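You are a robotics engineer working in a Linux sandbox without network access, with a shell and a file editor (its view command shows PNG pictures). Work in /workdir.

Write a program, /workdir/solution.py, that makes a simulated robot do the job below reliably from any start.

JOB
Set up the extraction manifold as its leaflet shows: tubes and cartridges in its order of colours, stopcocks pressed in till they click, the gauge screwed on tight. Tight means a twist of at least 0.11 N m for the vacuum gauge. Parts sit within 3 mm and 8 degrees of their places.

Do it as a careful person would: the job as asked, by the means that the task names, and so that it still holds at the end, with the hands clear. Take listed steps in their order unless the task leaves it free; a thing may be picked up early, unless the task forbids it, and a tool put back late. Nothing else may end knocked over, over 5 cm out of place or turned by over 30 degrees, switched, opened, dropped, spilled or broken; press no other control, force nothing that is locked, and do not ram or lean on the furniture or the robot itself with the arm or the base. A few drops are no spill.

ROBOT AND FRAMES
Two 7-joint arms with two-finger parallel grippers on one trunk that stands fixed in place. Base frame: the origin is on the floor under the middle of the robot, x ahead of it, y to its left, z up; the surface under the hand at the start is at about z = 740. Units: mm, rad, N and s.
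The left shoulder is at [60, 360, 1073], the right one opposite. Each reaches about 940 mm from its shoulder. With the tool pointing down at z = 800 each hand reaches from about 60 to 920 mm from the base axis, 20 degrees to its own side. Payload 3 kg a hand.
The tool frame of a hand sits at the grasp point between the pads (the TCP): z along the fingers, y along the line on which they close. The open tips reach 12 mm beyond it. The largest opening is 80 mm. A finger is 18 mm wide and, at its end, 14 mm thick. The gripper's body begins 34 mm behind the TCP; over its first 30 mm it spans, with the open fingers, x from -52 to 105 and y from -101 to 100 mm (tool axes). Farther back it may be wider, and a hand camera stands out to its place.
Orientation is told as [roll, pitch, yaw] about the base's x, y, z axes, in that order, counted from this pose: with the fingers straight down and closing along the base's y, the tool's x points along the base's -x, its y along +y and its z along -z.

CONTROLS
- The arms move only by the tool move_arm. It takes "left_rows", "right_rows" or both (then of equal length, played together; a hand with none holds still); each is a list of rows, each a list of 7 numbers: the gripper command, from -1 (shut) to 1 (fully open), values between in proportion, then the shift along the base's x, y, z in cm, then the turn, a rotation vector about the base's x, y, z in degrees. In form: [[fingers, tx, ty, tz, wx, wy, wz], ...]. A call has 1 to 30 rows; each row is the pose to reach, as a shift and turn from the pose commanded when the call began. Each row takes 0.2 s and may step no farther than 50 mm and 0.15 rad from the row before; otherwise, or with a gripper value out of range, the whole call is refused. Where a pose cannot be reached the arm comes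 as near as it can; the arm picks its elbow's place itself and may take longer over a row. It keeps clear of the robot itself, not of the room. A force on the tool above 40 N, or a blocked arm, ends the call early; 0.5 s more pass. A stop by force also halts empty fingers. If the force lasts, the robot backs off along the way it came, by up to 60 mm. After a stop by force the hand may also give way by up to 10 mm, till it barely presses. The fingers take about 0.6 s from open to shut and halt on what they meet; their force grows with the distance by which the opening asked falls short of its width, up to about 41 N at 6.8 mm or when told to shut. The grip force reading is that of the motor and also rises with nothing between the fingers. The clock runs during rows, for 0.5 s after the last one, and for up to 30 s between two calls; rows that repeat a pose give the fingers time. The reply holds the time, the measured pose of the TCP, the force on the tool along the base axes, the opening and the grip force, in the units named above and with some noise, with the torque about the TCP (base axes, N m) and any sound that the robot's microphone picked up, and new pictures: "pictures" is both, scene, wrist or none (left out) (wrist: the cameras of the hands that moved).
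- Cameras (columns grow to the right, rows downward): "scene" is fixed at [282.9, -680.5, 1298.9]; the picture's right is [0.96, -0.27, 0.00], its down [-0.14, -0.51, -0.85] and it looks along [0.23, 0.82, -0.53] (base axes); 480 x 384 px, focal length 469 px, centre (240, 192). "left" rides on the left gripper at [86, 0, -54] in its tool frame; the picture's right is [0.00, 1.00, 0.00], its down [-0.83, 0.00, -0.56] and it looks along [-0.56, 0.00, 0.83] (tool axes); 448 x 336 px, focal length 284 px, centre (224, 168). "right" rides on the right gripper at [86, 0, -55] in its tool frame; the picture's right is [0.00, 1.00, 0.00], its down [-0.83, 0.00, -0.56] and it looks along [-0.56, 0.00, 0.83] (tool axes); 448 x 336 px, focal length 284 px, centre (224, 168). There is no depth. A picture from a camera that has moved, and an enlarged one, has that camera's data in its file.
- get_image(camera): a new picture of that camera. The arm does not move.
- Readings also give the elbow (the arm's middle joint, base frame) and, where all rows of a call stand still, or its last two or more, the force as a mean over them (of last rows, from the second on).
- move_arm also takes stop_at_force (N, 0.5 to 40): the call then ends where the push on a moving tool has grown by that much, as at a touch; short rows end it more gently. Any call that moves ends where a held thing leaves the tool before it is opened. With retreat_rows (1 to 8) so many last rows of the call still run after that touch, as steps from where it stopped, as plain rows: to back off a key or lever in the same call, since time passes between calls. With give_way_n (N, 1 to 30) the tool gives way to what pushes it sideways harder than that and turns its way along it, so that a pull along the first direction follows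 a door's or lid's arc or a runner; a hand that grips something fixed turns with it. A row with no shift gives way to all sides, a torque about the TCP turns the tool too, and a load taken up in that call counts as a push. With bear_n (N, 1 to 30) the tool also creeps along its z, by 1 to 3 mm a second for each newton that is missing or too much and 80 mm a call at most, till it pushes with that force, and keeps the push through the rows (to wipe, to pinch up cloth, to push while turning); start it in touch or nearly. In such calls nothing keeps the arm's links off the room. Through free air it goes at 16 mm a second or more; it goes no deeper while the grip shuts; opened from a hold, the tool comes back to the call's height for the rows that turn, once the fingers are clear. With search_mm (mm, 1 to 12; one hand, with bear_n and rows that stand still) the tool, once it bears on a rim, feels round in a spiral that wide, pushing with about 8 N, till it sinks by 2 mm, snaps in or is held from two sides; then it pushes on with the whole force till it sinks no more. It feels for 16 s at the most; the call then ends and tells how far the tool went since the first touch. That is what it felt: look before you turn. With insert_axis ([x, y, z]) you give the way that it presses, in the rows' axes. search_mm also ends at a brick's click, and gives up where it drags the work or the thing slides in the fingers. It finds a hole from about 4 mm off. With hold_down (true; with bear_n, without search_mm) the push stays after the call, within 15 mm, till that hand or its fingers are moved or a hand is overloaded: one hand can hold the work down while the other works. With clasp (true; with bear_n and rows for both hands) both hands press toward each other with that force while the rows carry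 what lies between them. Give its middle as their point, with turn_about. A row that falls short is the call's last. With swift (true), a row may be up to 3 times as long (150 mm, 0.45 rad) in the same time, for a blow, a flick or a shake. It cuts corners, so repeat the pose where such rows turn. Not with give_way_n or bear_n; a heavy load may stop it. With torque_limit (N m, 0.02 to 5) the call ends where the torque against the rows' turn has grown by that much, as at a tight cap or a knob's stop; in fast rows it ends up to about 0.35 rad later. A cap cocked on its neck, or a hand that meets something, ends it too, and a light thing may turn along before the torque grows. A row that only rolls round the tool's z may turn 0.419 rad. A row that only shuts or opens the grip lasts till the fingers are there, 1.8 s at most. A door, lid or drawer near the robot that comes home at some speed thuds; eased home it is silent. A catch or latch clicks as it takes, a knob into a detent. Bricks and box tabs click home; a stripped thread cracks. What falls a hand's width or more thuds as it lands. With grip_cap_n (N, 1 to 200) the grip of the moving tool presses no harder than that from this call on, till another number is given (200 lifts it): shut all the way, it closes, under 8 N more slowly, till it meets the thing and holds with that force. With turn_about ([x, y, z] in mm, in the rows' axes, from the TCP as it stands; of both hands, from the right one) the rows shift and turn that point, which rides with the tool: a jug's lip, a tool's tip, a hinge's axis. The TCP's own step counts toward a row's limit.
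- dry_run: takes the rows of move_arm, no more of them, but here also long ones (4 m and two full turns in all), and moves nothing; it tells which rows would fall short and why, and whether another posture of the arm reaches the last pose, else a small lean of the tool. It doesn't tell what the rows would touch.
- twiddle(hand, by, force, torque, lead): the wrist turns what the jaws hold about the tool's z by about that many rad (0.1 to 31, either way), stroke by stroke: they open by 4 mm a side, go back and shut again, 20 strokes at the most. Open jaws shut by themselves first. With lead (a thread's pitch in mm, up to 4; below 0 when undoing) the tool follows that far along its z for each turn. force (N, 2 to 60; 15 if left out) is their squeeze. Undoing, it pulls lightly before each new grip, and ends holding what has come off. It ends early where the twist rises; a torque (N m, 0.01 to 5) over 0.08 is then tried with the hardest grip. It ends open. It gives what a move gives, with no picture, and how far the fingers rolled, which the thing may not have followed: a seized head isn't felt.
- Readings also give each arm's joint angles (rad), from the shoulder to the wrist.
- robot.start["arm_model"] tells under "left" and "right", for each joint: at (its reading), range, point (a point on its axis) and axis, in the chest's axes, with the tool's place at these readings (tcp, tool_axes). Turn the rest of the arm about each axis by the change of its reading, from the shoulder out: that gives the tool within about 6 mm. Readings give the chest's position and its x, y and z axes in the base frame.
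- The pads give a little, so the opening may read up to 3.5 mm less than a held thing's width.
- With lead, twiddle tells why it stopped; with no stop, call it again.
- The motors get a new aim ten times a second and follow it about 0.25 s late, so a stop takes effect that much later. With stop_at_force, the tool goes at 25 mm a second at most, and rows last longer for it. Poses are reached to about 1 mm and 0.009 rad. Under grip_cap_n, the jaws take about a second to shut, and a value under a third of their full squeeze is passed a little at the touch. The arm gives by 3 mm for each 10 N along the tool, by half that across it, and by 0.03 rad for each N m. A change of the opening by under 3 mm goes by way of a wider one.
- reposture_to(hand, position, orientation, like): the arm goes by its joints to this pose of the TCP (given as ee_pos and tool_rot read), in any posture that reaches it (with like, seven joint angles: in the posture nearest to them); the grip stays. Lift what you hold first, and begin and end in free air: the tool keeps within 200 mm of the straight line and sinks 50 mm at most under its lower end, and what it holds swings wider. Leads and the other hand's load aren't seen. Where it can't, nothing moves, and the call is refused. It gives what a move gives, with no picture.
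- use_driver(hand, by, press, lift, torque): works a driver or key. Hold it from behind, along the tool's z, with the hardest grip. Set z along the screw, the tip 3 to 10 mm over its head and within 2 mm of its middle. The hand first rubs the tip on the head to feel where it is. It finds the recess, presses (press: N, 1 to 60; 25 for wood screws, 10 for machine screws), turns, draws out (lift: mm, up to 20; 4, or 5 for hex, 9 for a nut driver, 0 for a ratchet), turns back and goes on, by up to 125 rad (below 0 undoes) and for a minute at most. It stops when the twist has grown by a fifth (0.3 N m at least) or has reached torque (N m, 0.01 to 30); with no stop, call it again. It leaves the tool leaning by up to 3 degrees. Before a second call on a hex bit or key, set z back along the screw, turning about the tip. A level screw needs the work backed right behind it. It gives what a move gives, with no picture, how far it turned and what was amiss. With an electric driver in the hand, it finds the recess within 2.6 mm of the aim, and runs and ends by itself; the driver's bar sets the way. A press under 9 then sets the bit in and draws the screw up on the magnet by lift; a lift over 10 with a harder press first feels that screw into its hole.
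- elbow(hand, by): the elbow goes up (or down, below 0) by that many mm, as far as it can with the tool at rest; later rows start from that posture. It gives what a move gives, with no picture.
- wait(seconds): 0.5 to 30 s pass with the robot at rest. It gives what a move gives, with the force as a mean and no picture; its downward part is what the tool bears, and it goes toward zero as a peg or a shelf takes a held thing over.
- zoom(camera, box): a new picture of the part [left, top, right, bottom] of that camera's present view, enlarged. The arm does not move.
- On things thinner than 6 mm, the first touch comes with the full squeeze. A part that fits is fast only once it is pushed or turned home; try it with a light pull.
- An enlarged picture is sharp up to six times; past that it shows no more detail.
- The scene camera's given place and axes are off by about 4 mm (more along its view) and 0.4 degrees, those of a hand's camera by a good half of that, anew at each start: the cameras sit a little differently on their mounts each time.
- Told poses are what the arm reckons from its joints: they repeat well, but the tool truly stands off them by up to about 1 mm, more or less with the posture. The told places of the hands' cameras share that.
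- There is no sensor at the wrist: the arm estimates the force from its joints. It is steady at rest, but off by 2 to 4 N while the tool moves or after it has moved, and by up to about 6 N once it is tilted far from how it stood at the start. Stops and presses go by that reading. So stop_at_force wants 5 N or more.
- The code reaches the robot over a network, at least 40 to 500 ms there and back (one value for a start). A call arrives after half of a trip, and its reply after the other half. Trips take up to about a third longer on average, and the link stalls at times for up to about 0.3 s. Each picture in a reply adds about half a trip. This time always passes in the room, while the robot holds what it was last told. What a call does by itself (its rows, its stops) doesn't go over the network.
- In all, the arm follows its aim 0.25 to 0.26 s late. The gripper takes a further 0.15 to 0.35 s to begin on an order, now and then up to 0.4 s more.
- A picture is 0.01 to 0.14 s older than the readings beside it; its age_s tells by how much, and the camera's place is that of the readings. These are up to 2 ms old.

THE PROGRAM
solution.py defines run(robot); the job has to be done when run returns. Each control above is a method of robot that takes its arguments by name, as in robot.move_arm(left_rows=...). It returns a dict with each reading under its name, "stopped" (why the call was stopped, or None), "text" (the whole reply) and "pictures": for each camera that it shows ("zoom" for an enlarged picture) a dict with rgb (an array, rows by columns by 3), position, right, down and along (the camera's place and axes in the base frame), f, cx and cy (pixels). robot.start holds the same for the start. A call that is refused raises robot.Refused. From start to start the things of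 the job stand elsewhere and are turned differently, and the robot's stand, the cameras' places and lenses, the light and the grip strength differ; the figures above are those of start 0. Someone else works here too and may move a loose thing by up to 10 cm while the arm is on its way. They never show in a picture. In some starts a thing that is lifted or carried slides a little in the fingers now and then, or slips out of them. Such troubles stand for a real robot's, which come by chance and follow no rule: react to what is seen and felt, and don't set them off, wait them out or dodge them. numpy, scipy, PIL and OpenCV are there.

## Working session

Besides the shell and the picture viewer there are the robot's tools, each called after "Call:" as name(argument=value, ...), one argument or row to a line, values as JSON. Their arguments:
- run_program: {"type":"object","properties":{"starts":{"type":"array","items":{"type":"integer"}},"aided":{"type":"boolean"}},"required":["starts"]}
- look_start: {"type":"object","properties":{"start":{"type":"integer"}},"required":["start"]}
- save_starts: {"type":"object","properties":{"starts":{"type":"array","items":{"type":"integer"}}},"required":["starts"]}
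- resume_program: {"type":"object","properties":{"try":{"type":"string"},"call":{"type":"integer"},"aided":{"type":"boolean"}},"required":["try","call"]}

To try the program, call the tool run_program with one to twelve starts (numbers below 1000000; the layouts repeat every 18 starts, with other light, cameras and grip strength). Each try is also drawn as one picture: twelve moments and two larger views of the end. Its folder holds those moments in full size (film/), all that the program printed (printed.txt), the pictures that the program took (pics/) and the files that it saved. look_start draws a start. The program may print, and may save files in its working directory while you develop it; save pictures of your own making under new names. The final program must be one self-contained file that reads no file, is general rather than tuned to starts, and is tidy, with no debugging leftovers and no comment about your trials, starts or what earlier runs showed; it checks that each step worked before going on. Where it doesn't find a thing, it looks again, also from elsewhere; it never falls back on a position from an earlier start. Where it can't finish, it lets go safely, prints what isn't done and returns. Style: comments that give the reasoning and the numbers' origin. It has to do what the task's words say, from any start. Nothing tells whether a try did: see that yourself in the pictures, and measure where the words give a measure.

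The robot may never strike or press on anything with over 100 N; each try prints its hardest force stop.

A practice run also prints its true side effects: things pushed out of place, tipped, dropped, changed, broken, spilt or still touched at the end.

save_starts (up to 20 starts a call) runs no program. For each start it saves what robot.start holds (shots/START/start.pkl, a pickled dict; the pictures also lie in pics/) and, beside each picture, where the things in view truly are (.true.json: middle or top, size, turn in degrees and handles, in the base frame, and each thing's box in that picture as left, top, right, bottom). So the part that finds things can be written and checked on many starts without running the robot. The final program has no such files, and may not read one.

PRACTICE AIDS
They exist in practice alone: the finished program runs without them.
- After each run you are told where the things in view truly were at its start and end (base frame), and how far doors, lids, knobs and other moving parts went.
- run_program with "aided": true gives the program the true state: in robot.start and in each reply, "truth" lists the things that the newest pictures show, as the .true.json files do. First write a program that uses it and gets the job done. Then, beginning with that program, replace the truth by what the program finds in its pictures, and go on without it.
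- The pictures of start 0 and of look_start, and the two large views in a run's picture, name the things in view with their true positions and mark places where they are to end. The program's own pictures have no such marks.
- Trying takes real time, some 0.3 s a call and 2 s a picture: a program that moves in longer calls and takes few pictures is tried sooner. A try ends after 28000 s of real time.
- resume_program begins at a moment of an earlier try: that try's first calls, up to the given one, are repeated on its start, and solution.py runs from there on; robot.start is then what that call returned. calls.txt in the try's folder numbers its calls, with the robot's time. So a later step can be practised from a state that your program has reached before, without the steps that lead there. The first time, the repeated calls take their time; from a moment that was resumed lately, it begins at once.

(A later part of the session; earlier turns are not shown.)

```bash
cd /workdir && cat src/d_arm.py src/f_mover.py
```

```text
# --------------------------------------------------------------------------------------------------
# An arm: its hand's bulk, its reach, its moves and its camera
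# --------------------------------------------------------------------------------------------------

# The hand camera in the tool frame, as told; its axes are right, down and along.
MOUNT = pose((86, 0, -54.5), axes((-0.5625, 0, 0.8268), Y))
POSTURE = np.array([0.3, 0.0, 0.0, 2.0, 0.0, 1.2, 0.0])        # elbow up, all joints far from their ends


def fingers(gap):
    """Pad, slanted shank and root of both fingers, in the tool frame."""
    solids = []
    for side in (-1, 1):
        for x, inner, outer, z in ((9, 0, 15, (-5.5, 12.2)), (10, 7, 21, (-15, -5.5)), (10.5, 10, 26.5, (-34, -15))):
            solids.append(box((-x, x), (side * (gap / 2 + inner), side * (gap / 2 + outer)), z))
    return solids


def finger_skin(gap):
    """Points on both fingers. The shank slants out from 16 to 26.5 mm and is set back behind the pad."""
    points = []
    for z in (12.2, 9, 6, 3, 0, -3, -5.5, -6, -9, -12, -15, -19, -23, -28, -34):
        half, inner, outer = (9, 0, 15) if z >= -5.5 else (10.5, 7, np.interp(-z, (5.5, 23), (16, 26.5)))
        grid = np.stack(np.meshgrid(np.linspace(-half, half, 7), np.linspace(inner, outer, 6) + gap / 2, z), -1)
        points += [grid.reshape(-1, 3)] if z > 12 else [grid[[0, -1]].reshape(-1, 3), grid[:, [0, -1]].reshape(-1, 3)]
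    points = np.concatenate(points)
    return np.concatenate([points, points * (1, -1, 1)])


def finger_edges(gap):
    """Those edges of the dark finger ends that the hand's own camera sees."""
    shape = Shape()
    for side in (-1, 1):
        y = side * (gap / 2 + np.array([2.0, 2.5, 7.5, 8.4, 9.0, 9.72]))
        shape.line((8.75, y[5], -5), (8.75, y[5], 7), -side * Y, DARK, step=0.6)
        shape.line((7.3, y[1], 11.09), (7.3, y[4], 11.09), -Z, DARK, step=0.5)
        shape.line((-8.75, y[0], -5.4), (-8.75, y[2], -5.4), Z, DARK, step=0.5)
        shape.line((-7.5, y[3], -5.4), (7.5, y[3], -5.4), -side * Y, DARK, step=1)
    return shape


# The rest of the hand, measured in pictures that one hand took of the other: its body, the box at its
# side, the camera and its stalk, then the flange, the guiding grip and the wrist.
HAND = np.concatenate([solid.skin(step) for solid, step in (
    (box((-19, 19), (-102, 102), (-60, -34)), 9), (box((-32, 32), (-104, 104), (-112, -60)), 13),
    (box((-53, -30), (-18, 18), (-82, -44)), 9), (Solid(pose((95.5, 0, -66.5), MOUNT[:3, :3]), (12.5, 14, 12.5)), 9),
    (rod((30, 0, -95), (85, 0, -72), 8), 10), (rod((0, 0, -110), (0, 0, -170), 46), 18),
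    (rod((0, 0, -135), (-66, 66, -135), 26), 18), (rod((0, 0, -170), (0, 0, -280), 62), 22))])


class Trouble(Exception):
    """A step did not go as planned."""


class Arm:
    def __init__(self, robot, name):
        self.robot, self.name, self.side = robot, name, 1 if name == 'left' else -1
        model = robot.start['arm_model'][name]
        chest = pose(robot.start['chest position'], np.transpose(robot.start['chest axes']))
        self.model_joints, self.limits = np.array(model['at']), np.array(model['range'])
        self.pivots, self.hinges = carry(chest, model['point']), np.array(model['axis']) @ chest[:3, :3].T
        self.model_tool = chest @ pose(model['tcp'], np.transpose(model['tool_axes']))
        self.length = self.stretch(POSTURE + np.outer(np.linspace(-2, 0, 41), np.eye(7)[3])).max()
        self.mount, self.white = MOUNT, np.full(3, 210.0)
        self.lens = robot.start['pictures'][name]
        self.opening = 80.0
        self.load, self.grip = None, None       # what the hand holds, and that thing's pose in the tool frame
        self.balked = []                        # tool poses that the arm has failed to get to
        self.clicks = 0                         # stopcocks heard to snap in, less those heard to pop loose
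        self.note(robot.start)

    def note(self, reply):
        """Takes in the robot's reply."""
        self.reply = reply
        turn = Rotation.from_euler('xyz', reply[self.name + '_tool_rot']).as_matrix()
        self.tool = pose(reply[self.name + '_ee_pos'], turn @ DOWN)
        self.joints = np.array(reply[self.name + '_joint angles'])
        self.gap = reply[self.name + '_finger_gap']
        self.listen(reply)
        if self.load:
            self.load.T = self.tool @ self.grip
            if self.gap < 3 or 'left the tool' in (reply['stopped'] or ''):         # the thinnest hold reads 6
                thing, self.load = self.load, None
                thing.lose()
                raise Trouble(f'the {thing.name} slipped out of the fingers')

    def listen(self, reply):
        sounds = re.findall(r'\w+', ' '.join(re.findall(r'^heard.*', reply['text'], re.MULTILINE)))
        self.clicks += sounds.count('snap') - sounds.count('pop')
        return reply

    def kinematics(self, joints):
        """Tool poses, Jacobians, and the joints' places and axes, for rows of joint angles."""
        T = np.tile(np.eye(4), (len(joints), 1, 1))
        hinges, pivots = [], []
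        for k in range(7):
            hinges.append(T[:, :3, :3] @ self.hinges[k])
            pivots.append(T[:, :3, :3] @ self.pivots[k] + T[:, :3, 3])
            step = np.tile(np.eye(4), (len(joints), 1, 1))
            step[:, :3, :3] = Rotation.from_rotvec(
                np.outer(joints[:, k] - self.model_joints[k], self.hinges[k])).as_matrix()
            step[:, :3, 3] = self.pivots[k] - step[:, :3, :3] @ self.pivots[k]
            T = T @ step
        T = T @ self.model_tool
        hinges, pivots = np.stack(hinges, 2), np.stack(pivots, 2)
        return T, np.concatenate([np.cross(hinges, T[:, :3, 3:] - pivots, axis=1), 300 * hinges], 1), pivots, hinges

    def stretch(self, joints):
        """How far the wrist is from the shoulder."""
        pivots = self.kinematics(joints)[2]
        return np.linalg.norm(pivots[:, :, 5] - pivots[:, :, 1], axis=1)

    def solve(self, goals, seed=POSTURE):
        """Joint angles for these tool poses, and how far each set stays from the joints' ends (rad).

        Damped least squares, with a radian counted as 300 mm. The last joint turns freely and is
        brought into its range at the end. The stretched arm is an end too, 150 mm short of it
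        counting as a radian. Where a pose is out of reach the margin is negative.
        """
        goals = np.asarray(goals)
        joints = np.broadcast_to(seed, (len(goals), 7)).copy()
        low, high = self.limits[:6].T
        for k in range(40):
            T, J = self.kinematics(joints)[:2]
            turn = Rotation.from_matrix(goals[:, :3, :3] @ T[:, :3, :3].transpose(0, 2, 1)).as_rotvec()
            miss = np.concatenate([goals[:, :3, 3] - T[:, :3, 3], 300 * turn], 1)
            ease = np.zeros_like(joints)
            if k < 30:
                ease[:, :6] = (np.maximum(low + 0.5 - joints[:, :6], 0) - np.maximum(joints[:, :6] - high + 0.5, 0)) / 2
                ease[:, 2] -= 0.1 * joints[:, 2]
            rest = miss - np.einsum('nij,nj->ni', J, ease)
            push = np.linalg.solve(J @ J.transpose(0, 2, 1) + 20.0 ** 2 * np.eye(6), rest[..., None])
            step = ease + (J.transpose(0, 2, 1) @ push)[..., 0]
            joints += step / np.maximum(np.abs(step[:, :6]).max(1, keepdims=True) / 0.3, 1)
            joints[:, :6] = np.clip(joints[:, :6], low, high)
        middle = self.limits[6].mean()
        joints[:, 6] = middle + wrapped(joints[:, 6] - middle, 2 * np.pi)
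        margin = np.minimum(joints - self.limits[:, 0], self.limits[:, 1] - joints).min(1)
        margin = np.minimum(margin, (self.length - self.stretch(joints)) / 150)
        return joints, np.where(np.linalg.norm(miss, axis=1) < 1, margin, -1.0)

    def forearm(self, joints):
        """Points along the underside of the forearm, from the wrist on, for rows of joint angles.

        It is 65 mm in radius. Its last half has a cheek of 45 mm radius that stands 85 mm toward the other arm.
        """
        _, _, pivots, hinges = self.kinematics(joints)
        wrist, elbow, outward = (v[:, None, None] for v in (pivots[..., 5], pivots[..., 3], self.side * hinges[..., 5]))
        middle = wrist + np.linspace(0, 1, 16)[:, None, None] * (elbow - wrist)
        under = unit([-Z, X - Z, -X - Z, Y - Z, -Y - Z, X, Y, -X, -Y])
        cheek = middle[:, :9] - 85 * outward
        return np.concatenate([middle + 65 * under, cheek + 45 * under], 1).reshape(len(joints), -1, 3)

    def lift_elbow(self):
        """The arm picks its elbow's place itself and may let it sink to one side, but the plans count on a high one."""
        planned, actual = self.kinematics(np.r_[self.solve([self.tool])[0], [self.joints]])[2][:, 2, 3]
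        if planned > actual + 20:
            self.note(self.robot.elbow(hand=self.name, by=float(planned - actual)))

    def rows(self, poses):
        """Rows to these poses, counted from where the tool stands."""
        return [[self.opening / 40 - 1, *(T[:3, 3] - self.tool[:3, 3]) / 10,
                 *np.degrees(rotvec(T[:3, :3] @ self.tool[:3, :3].T))] for T in poses]

    def move(self, *goals, step=45.0, opening=None, hold=0, **options):
        """Straight moves through the goals. Returns why the arm was stopped, or None."""
        if opening is not None:
            self.opening = float(min(opening, 80))
        poses, last = [], self.tool
        for goal in goals:
            shift, turn = goal[:3, 3] - last[:3, 3], rotvec(goal[:3, :3] @ last[:3, :3].T)
            count = int(max(np.linalg.norm(shift) / step, np.linalg.norm(turn) / 0.135)) + 1
            poses += [nudged(last, np.r_[shift, np.degrees(turn)] * k / count, last[:3, 3])
                      for k in range(1, count + 1)]
            last = goal
        poses += [last] * hold
        # 23 rows turn by less than half a turn, which keeps the rotation vectors unambiguous.
        for k in range(0, len(poses), 23):
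            self.note(self.robot.move_arm(**{self.name + '_rows': self.rows(poses[k:k + 23])}, **options))
            if self.reply['stopped']:
                return self.reply['stopped']
        return None

    def swing(self, goal, joints):
        """Goes by the joints, in free air."""
        turn = Rotation.from_matrix(goal[:3, :3] @ DOWN).as_euler('xyz')
        self.note(self.robot.reposture_to(hand=self.name, position=goal[:3, 3].tolist(), orientation=turn.tolist(),
                                          like=joints.tolist()))

    def off(self, goal):
        return apart(self.tool, goal)

    def calibrate(self, pictures):
        """Finds how the camera truly sits on its mount from where it shows the open fingers."""
        views = [View(picture, MOUNT, np.full(3, np.percentile(picture['rgb'], 95))) for picture in pictures]
        T, _ = fit(finger_edges(self.gap), pose(), views, 7, (3, 3, 3, 0.25, 0.25, 0.25), pivot=MOUNT[:3, 3], rounds=4)
        self.mount = inverse(T) @ MOUNT

    def view(self, picture):
        return View(picture, self.tool @ self.mount, self.white, [s.at(self.tool) for s in fingers(self.gap)])

    def picture(self):
        return self.listen(self.robot.get_image(camera=self.name))['pictures'][self.name]

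    def look(self, points=None):
        """A picture from this hand, enlarged to the points if there are any."""
        if points is None:
            return self.view(self.picture())
        size = np.array(self.lens['rgb'].shape[1::-1], float)
        pixels = self.view(self.lens).pixels(points)
        half = size / 2 * np.clip((np.ptp(pixels, axis=0) / size).max(), 1 / 6, 1)      # sharp up to six times
        middle = np.clip((pixels.max(0) + pixels.min(0)) / 2, half, size - half)
        zoom = self.robot.zoom(camera=self.name, box=np.r_[middle - half, middle + half].tolist())
        return self.view(self.listen(zoom)['pictures']['zoom'])


# --------------------------------------------------------------------------------------------------
# Getting about: one arm works at a time, and the other one waits at its own side
# --------------------------------------------------------------------------------------------------

HIGH = 1130.0           # a tool at this height is clear of everything; the leaflet reaches to 1005


class Mover:
    def __init__(self, robot, bench):
        self.bench, self.arms, self.parked = bench, (Arm(robot, 'left'), Arm(robot, 'right')), set()

    def glide(self, arm, goal, opening=None):
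        """Takes the tool to a pose, from above and with 12 mm to spare on the way. Returns whether it got there."""
        points = [HAND, finger_skin(arm.gap), finger_skin(opening or arm.gap)]
        points = np.concatenate(points + ([carry(arm.grip, arm.load.skin)] if arm.load else []))
        path = route(arm, goal, self.bench.room([arm.load]).relief(12), points)
        if path and arm.move(*path, opening=opening):
            raise Trouble(f'the {arm.name} hand was stopped on its way: {arm.reply["stopped"]}')
        return arm.off(goal) < 8

    def soar(self, arm):
        arm.move(pose((*arm.tool[:2, 3], max(arm.tool[2, 3], HIGH)), arm.tool[:3, :3]))

    def retire(self, arm):
        """Takes the tool to its waiting place; if the joints are wound up for that, then by a swing in free air."""
        waiting = pose((330, 560 * arm.side, HIGH), DOWN)
        if not self.glide(arm, waiting):
            self.soar(arm)
            arm.swing(waiting, arm.solve([waiting])[0][0])
        arm.lift_elbow()

    def go(self, arm, goal, opening=None):
        """On a long, low way the elbow may sink till a joint is at its end. Then the arm starts afresh, higher up."""
        if self.glide(arm, goal, opening):
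            return
        self.retire(arm)
        self.glide(arm, shifted(goal, 200 * Z), opening)
        arm.lift_elbow()
        if not self.glide(arm, goal, opening):
            arm.balked.append(goal)
            raise Trouble(f'the {arm.name} hand cannot get where it should')

    def park(self, arm):
        if arm not in self.parked:
            self.retire(arm)
            self.parked.add(arm)

    def travel(self, arm, goal, opening=None):
        for other in self.arms:
            if other is not arm:
                self.park(other)
        self.parked.discard(arm)
        self.go(arm, goal, opening)
        arm.lift_elbow()

    def handiest(self, tools, room):
        """The arm that takes one of these tool poses most easily, and that pose."""
        costs = np.array([strain(arm, tools, room) + [arm.off(tool) / 200 for tool in tools] for arm in self.arms])
        if not np.isfinite(costs).any():
            raise Trouble('no hand can get there')
        which, k = np.unravel_index(costs.argmin(), costs.shape)
        return self.arms[which], tools[k]

    def vantage(self, point, distance, way=-Z):
        """Takes a camera to look at a point along that way; if something is in the hand's way, then leaning
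        forward from it or from farther off. Returns its arm."""
        room, points = self.bench.room(), np.concatenate([HAND, finger_skin(80)])
        for farther, lean in itertools.product((0, 80, 160), (0, 0.25, 0.5)):
            along = unit(way + lean * X)
            tools = spun(pose(point - (distance + farther) * along, axes(along, Y)), 30) @ inverse(MOUNT)
            try:
                arm, tool = self.handiest(tools[room.relief(20).rise(tools, points) < 0], room)
            except Trouble:
                continue
            self.travel(arm, tool)
            return arm
        raise Trouble('no hand can get there to look')
```

```bash
cd /workdir && cat src/e_bench.py
```

```text
# --------------------------------------------------------------------------------------------------
# What stands on the bench, and how a hand gets to it
# --------------------------------------------------------------------------------------------------

# For the parts that may lie on their side: the barrel's radius, the stretch of it that the pads may
# hold, and where along it they should be for the part to be stood up.
BARRELS = {'stopcock': (7.0, (0, 25), (18, 23)), 'cartridge': (7.8, (0, 64), (42, 52)),
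           'tube': (8.0, (0, 100), (78, 92))}


class Thing:
    def __init__(self, kind, shape, colour=None):
        self.kind, self.shape, self.colour = kind, shape, colour
        self.name = f'{colour} {kind}' if colour else kind
        self.T = None                   # its pose, as long as that is known
        self.last = None                # where it was when it was lost
        self.source = None              # the pose from which it was last lifted
        self.placed = False
        self.propped = False            # whether it has come to rest tilted, on or against something
        self.slender = kind in BARRELS
        self.bulk = TANK_BULK if shape is TANK else shape.solids
        self.skin = np.concatenate([solid.skin(2.5 if self.slender else 8) for solid in self.bulk])
        # The point on its axis about which it is looked for and turned: the middle of what shows best.
        self.core = Z * {'stopcock': 12.5, 'cartridge': 39, 'tube': 75, 'carrier': 53}.get(kind, 0)

    @property
    def upright(self):
        return angle(self.T[:3, 2], Z) < 25

    @property
    def from_hole(self):
        return self.slender and self.source is not None and angle(self.source[:3, 2], Z) < 25

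    @property
    def middle(self):
        return carry(self.T, self.core)

    def points(self, margin=0.0):
        """Points that enclose it with a margin."""
        return np.concatenate([carry(self.T, self.skin) + margin * way for way in (X, Y, Z, -X, -Y, -Z)])

    def solids(self):
        return [] if self.T is None else [solid.at(self.T) for solid in self.bulk]

    def attitudes(self):
        """How it may be turned after a fall, in steps of 12 degrees: anyhow if it is slender, else tipped a little."""
        tips = [about(about(Z, way) @ X, tilt) for tilt in range(0, 181 if self.slender else 37, 12)
                for way in np.arange(0, 360, 12 / max(np.sin(np.radians(tilt)), 0.01))]
        if not self.slender:
            return [tip @ self.T[:3, :3] for tip in tips]
        return [tip @ about(Z, roll) for tip in tips for roll in range(0, 360, 360 if self.colour else 60)]

    def lose(self):
        if self.T is not None:
            self.T, self.last, self.placed, self.propped = None, self.middle, False, False


class Room:
    """The obstacles and the floors under them as they stand at one moment."""

    def __init__(self, solids, floors):
        self.solids, self.floors, self.reliefs = solids, floors, {}

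    def relief(self, margin, over_floor=None):
        over_floor = margin if over_floor is None else over_floor
        if (margin, over_floor) not in self.reliefs:
            solids = [solid.grown(margin) for solid in self.solids] + [solid.grown(over_floor) for solid in self.floors]
            self.reliefs[margin, over_floor] = Relief(solids, TABLE + over_floor)
        return self.reliefs[margin, over_floor]


class Bench:
    def __init__(self):
        self.tray, self.leaflet = Thing('tray', TRAY), Thing('leaflet', LEAFLET)
        self.tank, self.carrier = Thing('tank', TANK), Thing('carrier', CARRIER)
        self.lid, self.gauge = Thing('lid', LID), Thing('gauge', GAUGE)
        self.tubes = [Thing('tube', TUBES[colour], colour) for colour in COLOURS]
        self.stopcocks = [Thing('stopcock', STOPCOCK) for _ in PLACES]
        self.cartridges = [Thing('cartridge', CARTRIDGES[colour], colour) for colour in COLOURS]
        self.parts = [self.carrier, *self.tubes, self.lid, *self.stopcocks, *self.cartridges, self.gauge]
        self.order = None               # the leaflet's colours, from left to right
        self.home = self.berth = None   # the pose in which the tank belongs, and the one that it is bound for

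    def room(self, but=(), finished=False):
        """The room without some things; if `finished`, with the whole manifold at home and where it is bound for."""
        things = [thing for thing in (self.leaflet, self.tank, *self.parts) if thing not in but]
        solids = self.tray.solids()[5:] + [solid for thing in things for solid in thing.solids()]
        if finished:
            solids += [solid.at(T) for T in (self.home, self.berth) for solid in MANIFOLD_BULK]
        return Room(solids, self.tray.solids()[:5])

    def aboard(self):
        """The tank, and all that is mounted on it or has fallen onto it."""
        over = box((-44, 44), (-98, 98), (0, 300)).at(self.tank.T)
        return [self.tank] + [part for part in self.parts
                              if part.placed or part.T is not None and over.distance(part.middle) < 0]

    def stand_tank(self, T):
        """Takes note that the tank stands in this pose."""
        change = T @ np.linalg.inv(self.tank.T)
        for thing in self.aboard():
            thing.T = change @ thing.T

    def coloured(self):
        """The solids of all known things that have strong colours."""
        return [solid for thing in (self.leaflet, *self.tubes, *self.stopcocks, *self.cartridges)
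                for solid in thing.solids()] + self.tank.solids()[1:]

    def scattered(self):
        """The small parts that are known to lie about."""
        return [part for part in self.parts if part.T is not None and not part.placed
                and (part is self.gauge or part.slender and not part.upright)]

    def ground(self, points):
        """The height of what a part would lie on at these points: table, tray, rim or the closed lid."""
        heights = np.full(np.shape(points)[:-1], TABLE)
        for solid in self.tray.solids()[:5] + self.lid.solids()[:self.lid.placed]:
            enter, leave = solid.span(points * (X + Y), Z)
            heights = np.where(enter < leave, np.maximum(heights, leave), heights)
        return heights

    def level(self, points, axis=None):
        """Whether the ground is equally high under the points."""
        return np.ptp(self.ground(points), axis=axis) < 1

    def resting(self, part, T):
        """The pose of a lying part once it has sunk and tipped until its middle is as low as the ground allows."""
        rods = [solid for solid in part.bulk if solid.round]
        stations = np.concatenate([solid.T[2, 3] + solid.half[2] * np.linspace(-1, 1, 12) for solid in rods])
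        balance = (stations.min() + stations.max()) / 2
        middle, way = carry(T, balance * Z), unit(T[:3, 2] * (X + Y))
        ground = self.ground(middle + np.outer(stations - balance, way))
        ground[ground > self.ground(middle) + 10] = TABLE           # beside the lid, not on it
        slopes = np.radians(np.arange(-40, 40.1, 0.4))
        least = ground + np.repeat([solid.half[0] for solid in rods], 12)
        heights = (least - np.outer(slopes, stations - balance)).max(1)
        k = (heights + 0.01 * np.abs(slopes)).argmin()
        R = about(np.cross(way, Z), np.degrees(slopes[k] - np.arcsin(T[2, 2]))) @ T[:3, :3]
        return pose(np.r_[middle[:2], heights[k]] - balance * R[:, 2], R)

    def lying_poses(self, part, point):
        """The ways in which a slender part may lie at this point.

        A stopcock rolls till its handle touches, 16 degrees under the level, on either side.
        """
        for yaw, roll in itertools.product(range(0, 360, 10), (74, -74) if part.kind == 'stopcock' else (0,)):
            R = about(Z, yaw) @ about(Y, 90) @ about(Z, roll)
            yield self.resting(part, pose(point - R @ part.core, R))


def from_tank(T, point):
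    """How far a hand that reaches down to the point is from the tank, if that stands in this pose."""
    return min(solid.distance(carry(inverse(T), point + 60 * Z)) for solid in TANK_BULK)


def swept(solids, way, points):
    """Whether solids that go along this way run into the points, or come within 3 mm of them."""
    spans = (solid.grown(margin).span(points, -way) for solid in solids for margin in (0, 3))
    return any(((0 < enter) & (enter < leave) & (enter < 1)).any() for enter, leave in spans)


class Grasps:
    """Ways to take a thing: tool poses, the thing's pose in the tool once the pads have squared it up,
    the widths that the fingers must pass and that they shut on, and a cost for each way."""

    def __init__(self, tools, grips, widths, shut, costs):
        self.tools, self.grips, self.widths, self.shut, self.costs = (
            tools, grips, *np.broadcast_arrays(widths, shut, costs))

    def __len__(self):
        return len(self.tools)

    def ranks(self):
        """The numbers of those that can be made, the cheapest first."""
        return np.argsort(self.costs)[:np.isfinite(self.costs).sum()]

    def __getitem__(self, which):
        return Grasps(self.tools[which], self.grips[which], self.widths[which], self.shut[which], self.costs[which])


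def poses(places, turns):
    T = np.tile(np.eye(4), (len(turns), 1, 1))
    T[:, :3, 3], T[:, :3, :3] = places, turns
    return T


def turned(order, *degrees):
    return Rotation.from_euler(order, np.column_stack(degrees), degrees=True).as_matrix()


def spun(T, step):
    """The pose, turned about its own z in these steps."""
    return T @ poses(0, turned('Z', np.arange(0, 360, step)))


# How a standing thing is held: the TCP's height on it, how far the hand may lean back and forth, and the
# thing's width at each of the hand's yaws (at 0 the fingers close along its y). The first yaw is the
# steadiest. The pads stay over a stopcock's handle, and the camera must still see the gauge's dial.
HOLDS = {'carrier': (108, (-25, 25), {90: 14, 0: 14}), 'lid': (35.5, (-25, 25), {0: 14, 90: 42}),
         'stopcock': (25, (-8, 8), {90: 14}), 'tube': (99, (-15, 15), dict.fromkeys(range(90, 270, 30), 16)),
         'gauge': (33, (-15, 25), dict.fromkeys(range(0, 180, 15), 40))}
# The tank is held by the 12 mm pipe to its valve. At this lean the hand passes both wall and valve by 4 mm.
PIPE_HOLD = pose((0, -115, 66), about(X, 39) @ about(Z, 90) @ DOWN) @ pose(-3.35 * Z)


def top_grasps(thing):
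    """Grasps from above on a standing thing."""
    height, (least, most), widths = HOLDS[thing.kind]
    yaw, width, lean = np.transpose([(yaw + flip, width, lean) for yaw, width in widths.items() for flip in (0, 180)
                                     for lean in (0, -8, 8, -15, 15, -25, 25) if least <= lean <= most])
    local = poses(height * Z, turned('ZY', yaw, lean) @ DOWN)
    costs = np.abs(lean) / 10 + 3 * (yaw % 180 != yaw[0]) * (thing.kind != 'gauge')
    # A tube is round, so however it is taken, its x is from then on counted along the pads' way.
    held = poses(height * Z, turned('ZY', 0 * yaw + 90, lean) @ DOWN) if thing.kind == 'tube' else local
    return Grasps(thing.T @ local, np.linalg.inv(held), width, width, costs)


PAD = box((-9.5, 9.5), (-99, 99), (-6, 12.7))           # all that lies between the pads, with 0.5 mm to spare
FINGER = box((-9.5, 9.5), (-99, 99), (-34, 12.7))


def side_grasps(thing, to_stand, settings):
    """Grasps on a lying part: fit to stand it up with, or else just to shift it with.

    A grasp is skewed about the upright, leans toward the part's top, has a station along the part and
    goes aside of it, is rolled about it, stays short of the full depth, and may be turned round. In a
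    skewed one the part swings square to the pads as they shut, unless they meet its two ends.
    """
    radius, stretch, _ = BARRELS[thing.kind]
    skew, lean, station, aside, roll, short, flip = settings.T
    skew, flip = skew.clip(-90, 90), 180 * (flip > 0)
    axis = thing.T[:3, 2]
    across = unit(np.cross(Z, axis))
    lying = np.column_stack([axis, across, np.cross(axis, across)])
    # The pad is 18 by 17.7 mm with its middle 3.35 mm past the TCP. Its lowest corner goes 5.5 mm under the axis.
    height = 9 * np.abs(np.sin(np.radians(lean))) + 8.85 * np.cos(np.radians(lean)) - 5.5 + short

    def tools(skews, asides):
        rolled = lying @ turned('ZX', skews, roll)
        turns = rolled @ turned('YZ', lean, flip) @ DOWN
        middle = station[:, None] * axis + asides[:, None] * rolled[..., 0] + height[:, None] * rolled[..., 2]
        return poses(thing.T[:3, 3] + middle - 3.35 * turns[..., 2], turns)

    taken, grips = tools(skew, aside), np.linalg.inv(tools(0 * skew, 0 * aside)) @ thing.T
    # The fingers are centred on all that they must pass on their way down.
    low, high = np.zeros((2, len(taken)))
    for points in np.array_split(thing.skin, 12):           # in lots, to spare memory
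        skin = riding(np.linalg.inv(taken) @ thing.T, points)
        enter, leave = FINGER.span(skin, -taken[:, None, 2, :3] * (1, 0, 1))
        passed = np.where((enter < leave) & (leave > 0), skin[..., 1], 0)
        low, high = np.minimum(low, passed.min(1)), np.maximum(high, passed.max(1))
    taken[:, :3, 3] += taken[:, :3, 1] * (low + high)[:, None] / 2
    ticks = np.arange(stretch[0] + 0.5, stretch[1])[:, None] * Z
    inside = [-PAD.distance(riding(T, ticks)) for T in (grips, np.linalg.inv(taken) @ thing.T)]
    held = (np.array(inside) > 0.5).sum(2).min(0)           # mm of the barrel between the pads
    costs = np.abs(roll) / 10 + short / 2 + np.abs(aside) / 6 + np.maximum(13 - held, 0) / 3
    sound = held >= 7
    if to_stand:
        squared = riding(grips, thing.skin)
        sound &= ~((PAD.distance(squared) < 0) & (np.abs(squared[..., 1]) > radius + 0.3)).any(1)
        costs += np.abs(skew) / 6 + np.abs(lean - 40) / 20          # the more it leans, the less the hand tilts later
    else:
        costs += np.abs(skew) / 25 + np.abs(lean) / 40 + np.abs(station - np.mean(stretch)) / 15
    if thing.kind != 'stopcock':
        # A long part shoots out of pads that meet it askew at an end. It is taken well within its
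        # barrel, or else by both ends with its axis safely inside the pads.
        within = np.abs(station - np.mean(stretch)) < np.ptp(stretch) / 2 - 8 - 0.35 * np.abs(skew)
        sound &= (np.abs(skew) < 45) & within | (np.abs(skew) > 86) & (inside[1].min(1) > 3)
    return Grasps(taken, grips, high - low, 2 * radius, np.where(sound, costs, np.inf))


def fingers_free(relief, tools, gaps):
    free, gaps = np.zeros(len(tools), bool), np.ceil(gaps)
    for gap in np.unique(gaps):
        free[gaps == gap] = relief.rise(tools[gaps == gap], finger_skin(gap)) < 0
    return free


SLACKS = (5.0, 3.0, 1.5, 0.7)           # mm to spare on either side of a finger; the arm misses a pose by up to 1


def roomy(room, grasps):
    """The grasps, opened as wide as the room allows and costing the more the tighter that is."""
    slacks = np.zeros(len(grasps))
    hopeful = np.flatnonzero(grasps.costs < np.inf)
    hopeful = hopeful[room.relief(SLACKS[-1], 0.8).rise(grasps.tools[hopeful], finger_skin(16)[::7]) < 0]
    hopeful = hopeful[room.relief(4).rise(grasps.tools[hopeful], HAND) < 0]
    for slack in SLACKS:
        left = hopeful[(slacks[hopeful] == 0) & (grasps.widths[hopeful] + 2 * slack <= 80)]
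        for share in (1, 0.66, 0.33, 0):            # all along the fingers' way as they shut
            gaps = share * (grasps.widths[left] + 2 * slack) + (1 - share) * grasps.shut[left]
            left = left[fingers_free(room.relief(slack, 0.8), grasps.tools[left], gaps)]
        slacks[left] = slack
    costs = np.where(slacks > 0, grasps.costs + 7.5 / np.maximum(slacks, SLACKS[-1]), np.inf)
    return Grasps(grasps.tools, grasps.grips, grasps.widths + 2 * slacks, grasps.shut, costs)


def lying_grasps(thing, to_stand, room, seed):
    """Random side grasps. In a tight spot few of them have room, so more are tried near the best of those."""
    _, stretch, stations = BARRELS[thing.kind]
    # For each setting its range, and the share of grasps that leave it at zero.
    if to_stand:        # with the camera over the tip, so that it shows the tip going in
        ranges = (-16, 16, 0.6), (-4, 48, 0), (*stations, 0), (0, 0, 0), (-18, 18, 0.5), (0, 3, 0.6), (0, 0, 0)
    else:               # a tenth each are square to the part and along it
        ranges = (-110, 110, 0.1), (-48, 48, 0.2), (*stretch, 0), (-6, 6, 0.5), (-18, 18, 0.5), (0, 3, 0.6), (-1, 1, 0)
    low, high, plain = np.transpose(ranges)
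    random, size = np.random.default_rng(seed), (1200 if to_stand else 6000, 7)
    settings = random.uniform(low, high, size) * (random.random(size) >= plain)
    for _ in range(3):
        grasps = roomy(room, side_grasps(thing, to_stand, settings))
        settings = settings[grasps.ranks()]
        if not len(settings) or grasps.costs.min() < 3.5:
            break
        steps = random.normal(0, (3, 6, 2, 1, 3, 0.7, 0), (1200, 7)) * (random.random((1200, 7)) < 0.6)
        settings = np.r_[settings[:600], np.clip(np.resize(settings[:20], steps.shape) + steps, low, high)]
    return grasps


def strain(arm, tools, room):
    """A cost for each tool pose: none where the arm is at ease and on its own side, infinite where it
    cannot take the pose, or not 40 mm above it, or not with its forearm clear."""
    if not len(tools):
        return np.zeros(0)
    joints, margin = arm.solve(tools)
    margin = np.minimum(margin, arm.solve(pose(40 * Z) @ tools, joints)[1])
    forearm = arm.forearm(joints)
    free, wide = ((room.relief(gap, 15).under(forearm) < forearm[..., 2]).all(1) for gap in (15, 40))
    # Reaching 75 degrees across, as seen from its shoulder, an arm meets the other one.
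    ways = np.stack([tools[:, :3, 3], forearm[:, 0]]) - arm.pivots[1]
    across = np.degrees(np.arctan2(-arm.side * ways[..., 1], ways[..., 0])).max(0)
    # With the sixth joint near zero the fifth and the last one line up, and must spin for small moves.
    twist = 3 * np.maximum(np.abs(joints[:, 4]) - 1.6, 0) + 4 * np.maximum(0.7 - joints[:, 5], 0)
    costs = 10 * np.maximum(0.4 - margin, 0) + np.maximum(across - 35, 0) / 15 + twist + 2 * ~wide
    for goal in arm.balked:
        costs += [5 * (apart(goal, tool) < 100) for tool in tools]
    return np.where(free & (margin > 0.06) & (np.abs(joints[:, 4]) < 2.2) & (across < 62), costs, np.inf)


def route(arm, goal, relief, points):
    """Tool poses that lead up, across and down to the goal, no higher than the relief demands.

    The tool turns as it would if the joints went straight to their goal, so that none runs into its
    end. If the arm cannot do that along a straight line, the tool also bends its way as they would
    have it. Returns None if the arm cannot follow either.
    """
    end = arm.solve([goal])[0][0]
    way = goal[:3, 3] - arm.tool[:3, 3]
    count = 4 * int(max(np.linalg.norm(way) / 44, np.abs(end - arm.joints)[[0, 4, 5, 6]].sum() / 0.2) + 1)
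    shares = np.linspace(0, 1, count + 1)[:, None]
    joints = arm.joints + shares * (end - arm.joints)
    bent = arm.kinematics(joints)[0]
    straight = poses(arm.tool[:3, 3] + shares * way, bent[:, :3, :3])
    if arm.off(pose(arm.tool[:3, 3], goal[:3, :3])) < 60:
        turn = rotvec(goal[:3, :3] @ arm.tool[:3, :3].T)
        straight[:, :3, :3] = Rotation.from_rotvec(shares * turn).as_matrix() @ arm.tool[:3, :3]
    for path in (straight, bent):
        path[0], path[-1] = arm.tool, goal
        rise = relief.rise(path, points)
        needed = maximum_filter1d(np.where(rise > 0, path[:, 2, 3] + rise, 0), 9)       # every fourth pose is a row
        heights = np.maximum(path[:, 2, 3], needed)
        path[:, 2, 3] = np.minimum(np.maximum.accumulate(heights), np.maximum.accumulate(heights[::-1])[::-1])
        if (arm.solve(path[4::4], joints[4::4])[1] > 0.01).all():
            return [*path[::4], goal]
    return None
```

```bash
cd /workdir && cat src/c_things.py
```

```text
# --------------------------------------------------------------------------------------------------
# The kit's parts, as measured in enlarged pictures. Each stands upright on its own origin; the long
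# ones lie along y, with the tank's front toward -x and its valve toward -y.
# --------------------------------------------------------------------------------------------------

TABLE = 740.0                           # as told
TRAY_DEPTH, RIM_HEIGHT = 6.0, 3.0       # the tray's floor over the table, and its rim over the floor
TANK_TOP = 133.0                        # its height
PLUG, LID_TOP = 7.0, 19.3               # how deep the lid goes into the tank, and where its ports begin
PLACES = (69.0, 29.0, -29.0, -69.0)     # y of the carrier's holes and the lid's ports, left to right
# The floors of the holes on the tray: in the rack that holds the tubes, and in the empty block before it.
RACK_PLACES = np.array([(60.0, y - 261, 0) for y in (63, 21, -21, -63)])
BLOCK_PLACES = RACK_PLACES + (-95, 0, 0)
COLOURS = {'red': (0, 1, 0), 'yellow': (0, 0, 1), 'green': (0, -1, 0), 'blue': (0, 0, -1)}     # as changes


def rectangle(x, y, z):
    return [(x[0], y[0], z), (x[1], y[0], z), (x[1], y[1], z), (x[0], y[1], z)]


def make_tray():
    """The tray with its three racks; the origin is on its floor where the tank stands."""
    shape = Shape()
    x, y = (-205, 115), (-358, 342)
    shape.polygon(rectangle(x, y, RIM_HEIGHT / 2), DARK, step=12)
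    shape.solids.append(box(x, y, (-TRAY_DEPTH, 0)))
    for k, inward in ((0, 5), (1, -5)):
        shape.solids.append(box((x[k], x[k] + inward), y, (0, RIM_HEIGHT)))
        shape.solids.append(box(x, (y[k], y[k] + inward), (0, RIM_HEIGHT)))
    for middle, half_x, half_y, top in ((60, 16, 79, 26), (-35, 16, 79, 30), (-125, 10, 73, 11)):
        shape.block(box((middle - half_x, middle + half_x), (-261 - half_y, -261 + half_y), (0, top)), BRIGHT, 1, 6)
    for x, y, _ in BLOCK_PLACES:
        shape.circle(np.array([x, y, 30]), 8.7, DARK, 10)
    return shape


def make_tank(closed):
    shape = Shape()
    if closed:
        shape.block(box((-44, 44), (-98, 98), (TANK_TOP, TANK_TOP - PLUG + LID_TOP)), BRIGHT, 1, 4)
    glass = (0.5, -3, 0)                # a little lighter and greener than what lies behind it; faint, so tripled
    shape.boxes.append((box((-44, 44), (-98, 98), (2.5, TANK_TOP)), glass, 1.5, 3))
    for x, y in itertools.product((-30, 30), (-80, 80)):
        shape.circle(np.array([x, y, 2.5]), 8, DARK, 16)
    shape.block(box((-11, 11), (-156, -130), (48, 71.5)), COLOURS['yellow'], 1.5)
    return shape


# Glass hides nothing, so the tank's bulk is kept apart from its shape: body, valve, pipe and spout.
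TANK_BULK = [box((-44, 44), (-98, 98), (0, TANK_TOP)), box((-11, 11), (-156, -130), (48, 71.5)),
             rod((0, -143, 70), (0, -143, 82), 5), rod((0, -130, 60), (0, -98, 60), 6),
             rod((0, -143, 60), (38, -143, 60), 5)]


# The finished manifold adds the lid, and over it the row of stopcocks and cartridges.
MANIFOLD_BULK = [*TANK_BULK, box((-44, 44), (-98, 98), (0, 146)), box((-17, 11), (-80, 80), (0, 238))]


def make_lid():
    shape = Shape()
    shape.block(box((-44, 44), (-98, 98), (PLUG, LID_TOP)), BRIGHT, 1, 4)
    shape.solids += [box((-37, 37), (-91, 91), (0, PLUG)), box((-21, 21), (-7, 7), (LID_TOP, 43))]
    return shape


def make_carrier():
    shape = Shape()
    shape.block(box((-20, 20), (-88, 88), (50, 56)), BRIGHT, 1, 4)
    shape.block(box((-34, 34), (-88, 88), (0, 3.4)), BRIGHT, 0.5, 4)
    shape.solids += [box((-7, 7), (-7, 7), (3.4, 112))]
    for y in PLACES:
        shape.circle(np.array([0, y, 56]), 8.9, DARK, 20)
    return shape


def make_gauge():
    shape = Shape()
    shape.solids += [rod(11 * Z, 32 * Z, 20), rod(0 * Z, 11 * Z, 9)]
    shape.circle(32 * Z, 17.5, BRIGHT, 48)
    return shape


def make_tube(colour):
    shape = Shape()
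    shape.barrel(54, 97.9, 8.1, COLOURS[colour], (True, False))
    shape.band(97.9, 8.1, -1, COLOURS[colour], 48)
    shape.barrel(97.9, 100, 8, ANY, (False, True), 1)
    shape.barrel(0.7, 54, 8, ANY, (True, False), 3)         # clear glass, which shows faintly
    return shape


def make_stopcock():
    """The origin is at the shoulder over the tip, and the handle points along x."""
    shape = Shape()
    shape.barrel(0, 25, 7, COLOURS['yellow'], step=1)
    shape.barrel(-8.8, 0, 2.2, COLOURS['yellow'], (True, False), 1)
    shape.block(box((5, 16.8), (-2.3, 2.3), (3.1, 9.9)), (-0.3, -1, -0.3), 0.5, 0.6)
    return shape


def make_cartridge(colour):
    """The origin is at the shoulder over the tip."""
    shape = Shape()
    shape.barrel(18, 60, 7.8, COLOURS[colour], (False, False))
    shape.band(18, 7.8, 1, COLOURS[colour])
    shape.band(60, 7.8, -1, COLOURS[colour])
    shape.barrel(0, 18, 7.75, ANY, (True, False), 1.2)
    shape.barrel(64, 66, 10.5, ANY)
    shape.barrel(-9.8, 0, 2.2, ANY, (True, False), 0.8)
    shape.solids.append(rod(60 * Z, 64 * Z, 7.75))
    return shape


def on_board(u, v):
    """A point of the leaflet, u to the right of its middle and v up its 30 degree slope."""
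    u, v = np.broadcast_arrays(u, v)
    return np.stack([0.5 * v, -u, 3 + 0.866 * v], -1)


# Where the leaflet's third picture draws the tubes, from the left to the valve, and a bare patch of its paper.
DRAWN_TUBES = [on_board(u + np.tile((-1, 0, 1), 3), v + np.repeat((-3, 0, 3), 3))
               for u, v in ((23.5, 240), (35, 238), (52, 234), (63.5, 231))]
BARE_PAPER = on_board(np.linspace(10, 80, 8), 184)


def make_leaflet():
    """The origin is on the table under the middle of the board's foot. It is known by its dark prints."""
    shape, face = Shape(), np.array([-0.866, 0, 0.5])
    tank = np.array([(-192, 200), (-192, 236), (-180, 248), (-125, 235), (-125, 199), (-137, 187.5)])
    for corners in (tank, tank + (100.5, 0), tank + (201, 0), [(-195, 277), (124, 277), (124, 296), (-195, 296)],
                    [(8, 15), (147, 15), (147, 77), (8, 77)],
                    [(-138, 27), (-138, 58), (-128, 66), (-78, 57), (-78, 27), (-88, 17)]):
        shape.polygon(on_board(*np.transpose(corners)), DARK, face, 8)
    shape.solids.append(Solid(pose(on_board(0, 151) - 4 * face, axes(on_board(0, 1) - 3 * Z, face)), (3, 212, 153)))
    shape.solids.append(box((20, 160), (-150, 150), (0, 30)))       # its foot plate
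    return shape


TRAY, LID, CARRIER, GAUGE, STOPCOCK, LEAFLET = (
    make_tray(), make_lid(), make_carrier(), make_gauge(), make_stopcock(), make_leaflet())
TANK, CLOSED_TANK = make_tank(False), make_tank(True)
TUBES = {colour: make_tube(colour) for colour in COLOURS}
CARTRIDGES = {colour: make_cartridge(colour) for colour in COLOURS}


# How each colour leans on the two colour differences of `tones`.
HUES = {'red': unit((1, 0.5)), 'yellow': unit((0.3, 1)), 'green': unit((-1, 0.15)), 'blue': unit((-0.3, -1)),
        'teal': unit((-1, -0.55))}


def hue(tone, name):
    """How strongly these tones have that colour; nothing if they are over 25 degrees off it."""
    along = tone[..., 1:] @ HUES[name]
    return np.where(along > 0.9 * np.linalg.norm(tone[..., 1:], axis=-1), along, 0)


def colour_order(patches):
    """The colours that four patches of tones show, or None unless each of the four is there once.

    Labels measure 0.3 to 0.9 and greys under 0.1.
    """
    amounts = np.array([[hue(patch, name).mean() for name in COLOURS] for patch in patches])
    names = [list(COLOURS)[k] for k in amounts.argmax(1)]
    return names if len(set(names)) == 4 and amounts.max(1).min() > 0.1 else None


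def colour_map(view, kind, height):
    """How much each place at about this height has the colour of a label or of a stopcock; from 1 on it counts."""
    tone, scale = view.tones.copy(), view.scale(height)
    if kind == 'stopcock':
        # Its teal handle is small and its beige body pale, so both are taken against their surroundings.
        small = cv2.resize(np.clip(128 + 255 * tone, 0, 255).astype(np.uint8), None, fx=scale / 4, fy=scale / 4)
        tone -= (cv2.resize(cv2.medianBlur(small, 17), tone.shape[1::-1]) - np.float32(128)) / 255
        beige = hue(tone, 'yellow')
        amount = (2 * hue(tone, 'teal') + np.where(beige < 0.3, beige, 0)) / 0.06
    else:
        amount = hue(tone, kind) / 0.2
    return cv2.GaussianBlur((amount * view.clear).astype(np.float32), (0, 0), 5 / scale)


def spots(view, kind, height, screens=()):
    """The places at this height that have that colour, the clearest first."""
    amount = colour_map(view, kind, height)
    peaks = (amount > 1) & (amount >= cv2.dilate(amount, np.ones((int(22 / view.scale(height)) | 1,) * 2)))
    pixels = np.argwhere(peaks)[np.argsort(-amount[peaks]), ::-1] + 0.5
    points = view.point(pixels, height)
    return points[view.shows(points, screens)]
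```

```bash
cd /workdir && cat lg.sh; cat devlog.py | head -120; ./lg.sh 034 84 130 150 260
```

```text
#!/bin/bash
# lg.sh run start from to : log lines between call numbers
awk -v a=$3 -v b=$4 '{ if (match($0,/^\[[0-9]+/)) n=substr($0,2,RLENGTH-1)+0; if(n>=a&&n<=b) print }' /workdir/runs/$1_start$2/log.txt | sed -E 's/ +/ /g; s/! move_arm \["?.?stopped in row ([0-9]+) \((left|right) hand\): the force on the tool changed by as much as was asked[^]]*(, .heard[^]]*)?\]/touch \1\3/; s/; the commanded pose is now the measured one//; s/\[ /[/g; s/ \]/]/g; s/<run_path>.Trouble: //; s/np.float64//g' | cut -c1-${5:-220}


# ---- development only ----
import pickle as _pickle, time as _time, base64 as _b64, traceback as _tb
np.set_printoptions(suppress=True, precision=2, linewidth=220)
class D: drop=(); picks={}; done=(); calls=0; last=0; t=0; truth=[]; pics=0; state=None; skip=(); t0=_time.process_time(); out=None; bench=None
def log(*a):
    if D.out is None: D.out=open('log.txt','w')
    print(f'[{D.calls} {D.t:.0f}s]',*a,file=D.out,flush=True)
def keep(name, *things): _pickle.dump(things, open(name + '.pkl', 'wb'))
def vdump(v): return dict(rgb=v.rgb, f=v.f, cx=v.centre[0], cy=v.centre[1], camera=v.camera, clear=v.clear)
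def extra(r): return [l[:110] for l in r['text'].split('\n') if l and not l.startswith(('left', 'right', 'chest', 'time', 'picture', 'zoom', 'stops so', 'hardest', 'fingers rolled', 'strokes'))]
def say(a, what=''):
    log(f"{what} {a.name} p{a.tool[:3,3].round(1)} z{a.tool[:3,2].round(2)} F{a.reply[a.name+'_contact_force']} gap {a.gap} gf {a.reply[a.name+'_grasp_force']}")
class Spy:
    def __init__(s,r): s.r=r; s.start=r.start; s.Refused=r.Refused
    def __getattr__(s,n):
        def f(*a,**k):
            r=getattr(s.r,n)(*a,**k); D.calls+=1
            if n!='zoom': D.last=D.calls
            if n in('zoom','get_image'): D.pics+=1
            D.t=r.get('time',D.t); D.truth=r.get('truth') or D.truth
            if n not in('zoom','get_image') and extra(r): log('     !',n,extra(r))
            return r
        return f
_C={'stopcock':(5,0,8),'cartridge':(0,0,28),'tank':(0,-29,66),'lid':(0,0,21.5),'carrier':(0,0,56),'gauge':(0,0,16),'tube':(0,0,50)}
def vs(thing,T=None):
    T=thing.T if T is None else T
    if T is None: return 'None'
    c=carry(T,_C[thing.kind]); key={'tube':'collection'}.get(thing.kind,thing.kind); L=[t for t in D.truth if key in t['name']]
    s=f'at {c.round(0)} tilt {angle(T[:3,2],Z):.0f}'
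    if L:
        t=min(L,key=lambda t:np.linalg.norm(t['centre']-c)); s+=f" ERR {(c-t['centre']).round(1)} ttilt {t['tilt']}"
        if thing.kind in('tank','lid','carrier'): s+=f" dyaw {wrapped(heading(T[:3,1])-t['yaw'],180):.1f}"
    return s
def wrap(cls,name):
    def deco(g):
        f=getattr(cls,name); setattr(cls,name,lambda self,*a,**k:g(f,self,*a,**k))
    return deco
_fit=fit; _shares=[]
def fit(*a,**k):
    T,q=_fit(*a,**k); _shares.append(round(q,2)); return T,q
def _views(tag,thing,views,T0):
    keep(f'v{D.calls:04d}_{tag}',thing.kind,thing.colour,T0,thing.T,[vdump(v) for v in views],[(a.white,a.tool,a.grip) for a in D.arms],[(s.T,s.half,s.round) for s in D.bench.room([thing]).solids])
@wrap(Eyes,'measure')
def _(f,self,thing,views,*a):
    T0=thing.T; _shares.clear()
    if thing.slender and not (thing.upright or thing.propped): return f(self,thing,views,*a)
    r=f(self,thing,views,*a); _views('measure',thing,views,T0)
    log(f'  measure {thing.name} {_shares} moved {(thing.T-T0)[:3,3].round(1)} {np.degrees(rotvec(thing.T[:3,:3]@T0[:3,:3].T)).round(0)}',vs(thing)); return r
@wrap(Eyes,'locate')
def _(f,self,thing,view,point):
    _shares.clear(); r=f(self,thing,view,point); _views('locate',thing,[view],pose(point)); log(f'  locate {thing.name} {_shares[1::2]} {r} p {point.round(0)}',vs(thing)); return r
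@wrap(Eyes,'examine')
def _(f,self,thing,point):
    global fit
    V=[]; g=fit
    def fit(sh,T,views,*a,**k): V[:]=views; return g(sh,T,views,*a,**k)
    _shares.clear(); T0=thing.T
    try: r=f(self,thing,point)
    finally: fit=g
    _views('examine',thing,V,pose(point)); keep(f'v{D.calls:04d}_truth',D.truth); log(f'  EXAMINE {thing.name} {_shares[1::2]} {r} p {point.round(0)}',vs(thing),'propped' if thing.propped else ''); return r
@wrap(Eyes,'measure_grip')
def _(f,self,arm,socket=None):
    th=arm.load; T0=th.T; S0=socket and socket.T; _shares.clear(); look=arm.look; V=[]
    arm.look=lambda *a:(V.append(look(*a)),V[-1])[1]
    r=f(self,arm,socket); del arm.look; _views('grip',th,V,T0); R=arm.tool[:3,:3].T
    log(f'  grip {th.name} {_shares} slid {(R@(carry(th.T,th.core)-carry(T0,th.core))).round(1)} {np.degrees(R@rotvec(th.T[:3,:3]@T0[:3,:3].T)).round(0)}',vs(th),f'socket {(socket.T-S0)[:3,3].round(1)} '+vs(socket) if socket else '')
    return r
@wrap(Hands,'plan')
def _(f,self,thing,seat=None,arm=None,room=None):
    p=f(self,thing,seat,arm,room)
    if arm and p.arm: g=p.grasp; log(f'  grasp {thing.name} {arm.name} cost {p.cost:.1f} toolz {g.tools[0][:3,2].round(2)} w {g.widths[0]:.0f} axis {g.grips[0][:3,2].round(2)} at {g.grips[0][:3,3].round(1)}')
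    return p
@wrap(Hands,'take')
def _(f,self,thing,*a,**k):
    log('PICK',thing.name); return f(self,thing,*a,**k)
@wrap(Hands,'pick')
def _(f,self,thing,*a,**k):
    r=f(self,thing,*a,**k); say(r[0],'  holds'); arm=r[0]
    key=thing.kind+('2' if thing.kind=='stopcock' and thing.from_hole else ''); D.picks[key]=D.picks.get(key,0)+1
    for kk,n,dz in D.drop:
        if (kk,n)==(key,D.picks[key]):
            log('TEST DROP',thing.name,dz); arm.move(shifted(arm.tool,(dz-45)*Z),step=12); arm.load=None
            arm.move(arm.tool,opening=arm.gap+7,hold=3); arm.move(shifted(arm.tool,(110-dz)*Z),step=15); arm.load=thing; arm.move(arm.tool,opening=0,hold=4)
    return r
@wrap(Hands,'lower')
def _(f,self,arm,place,force,step):
    th=arm.load; r=f(self,arm,place,force,step); say(arm,f'  lower {th.name} off {(th.T-place)[:3,3].round(1)}'); return r
@wrap(Hands,'shift')
def _(f,self,part,*a):
    log('SHIFT',part.name); return f(self,part,*a)
@wrap(Arm,'lift_elbow')
def _(f,self):
    n=D.calls; j=self.joints; T=self.tool; f(self)
    if D.calls>n: log('  ELBOW',self.name,'planned/before/after z',self.kinematics(np.r_[self.solve([T])[0],[j],[self.joints]])[2][:,2,3].round(),self.joints.round(1),'tool off',round(apart(T,self.tool),1))
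@wrap(Arm,'swing')
def _(f,self,*a):
    log('  swing',self.name); return f(self,*a)
_print=print
def print(*a,**k):
    if 'file' not in k and str(a[0]).startswith(('Trouble','Stopping')):
        s=_tb.format_exc().strip(); log('TROUBLE',s.split('\n')[-1] if 'Trouble' in s.split('\n')[-1] else s)
    _print(*a,**k)
@wrap(Hands,'let_go')
def _(f,self,arm,*a):
    if arm.load is None: say(arm,'  dragged')
    return f(self,arm,*a)
def _things(b): return [b.tray,b.leaflet,b.tank,*b.parts]
@wrap(Job,'attempt')
def _(f,self,step,*a):
    b=self.bench; name=step.__name__; key=(name,)+tuple(getattr(x,'colour',x) for x in a if not isinstance(x,(dict,list,np.ndarray)))
    if name in D.skip or key in D.done: return None
    if name not in('move_tank','drag'):
        keep(f'state{D.last:04d}',dict(things=[(t.T,t.last,t.placed) for t in _things(b)],order=b.order,home=b.home,seed=self.hands.seed,done=self.done,
            arms=[(x.mount,x.white,x.opening,x in self.mover.parked,x.clicks) for x in self.mover.arms],calls=D.last))
    log('STEP',*key,*[x[:3,3].round() for x in a if isinstance(x,np.ndarray) and x.ndim==2],f'state{D.last} cpu {_time.process_time()-D.t0:.0f} pics {D.pics}')
    f(self,step,*a)
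    if name in('sink_carrier','stand_tube','close_lid'): self.done[key]=None
@wrap(Hands,'drag')
[133 268s] measure lid [0.93] moved [0.4 -0.1 0.3] [-0. 0. 0.] at [601. 7. 893.] tilt 0 ERR [-0.2 -0.1 0.5] ttilt 0 dyaw -0.0
[133 268s] STEP press_stopcock 29.0 state132 cpu 52 pics 40
[133 268s] DRAG to [1. 220.]
[139 302s] ! move_arm ['stopped in row 3 (right hand): the force on the tool passed its limit at 40 N (the readings are from after the']
[139 302s] dragged right p[601. -107.6 814.1] z[-0. 0.62 -0.78] F[2.7, -0.7, 0.1] gap 11.8 gf 26.0
[144 311s] measure tank [0.5] moved [-0.6 0.5 0.3] [-0. 0. 0.] at [601. -19. 813.] tilt 0 ERR [-0.1 1. 0.8] ttilt 0 dyaw 0.3
[144 311s] TROUBLE the tank did not follow the hand
[145 313s] DRAG to [1. 220.]
```

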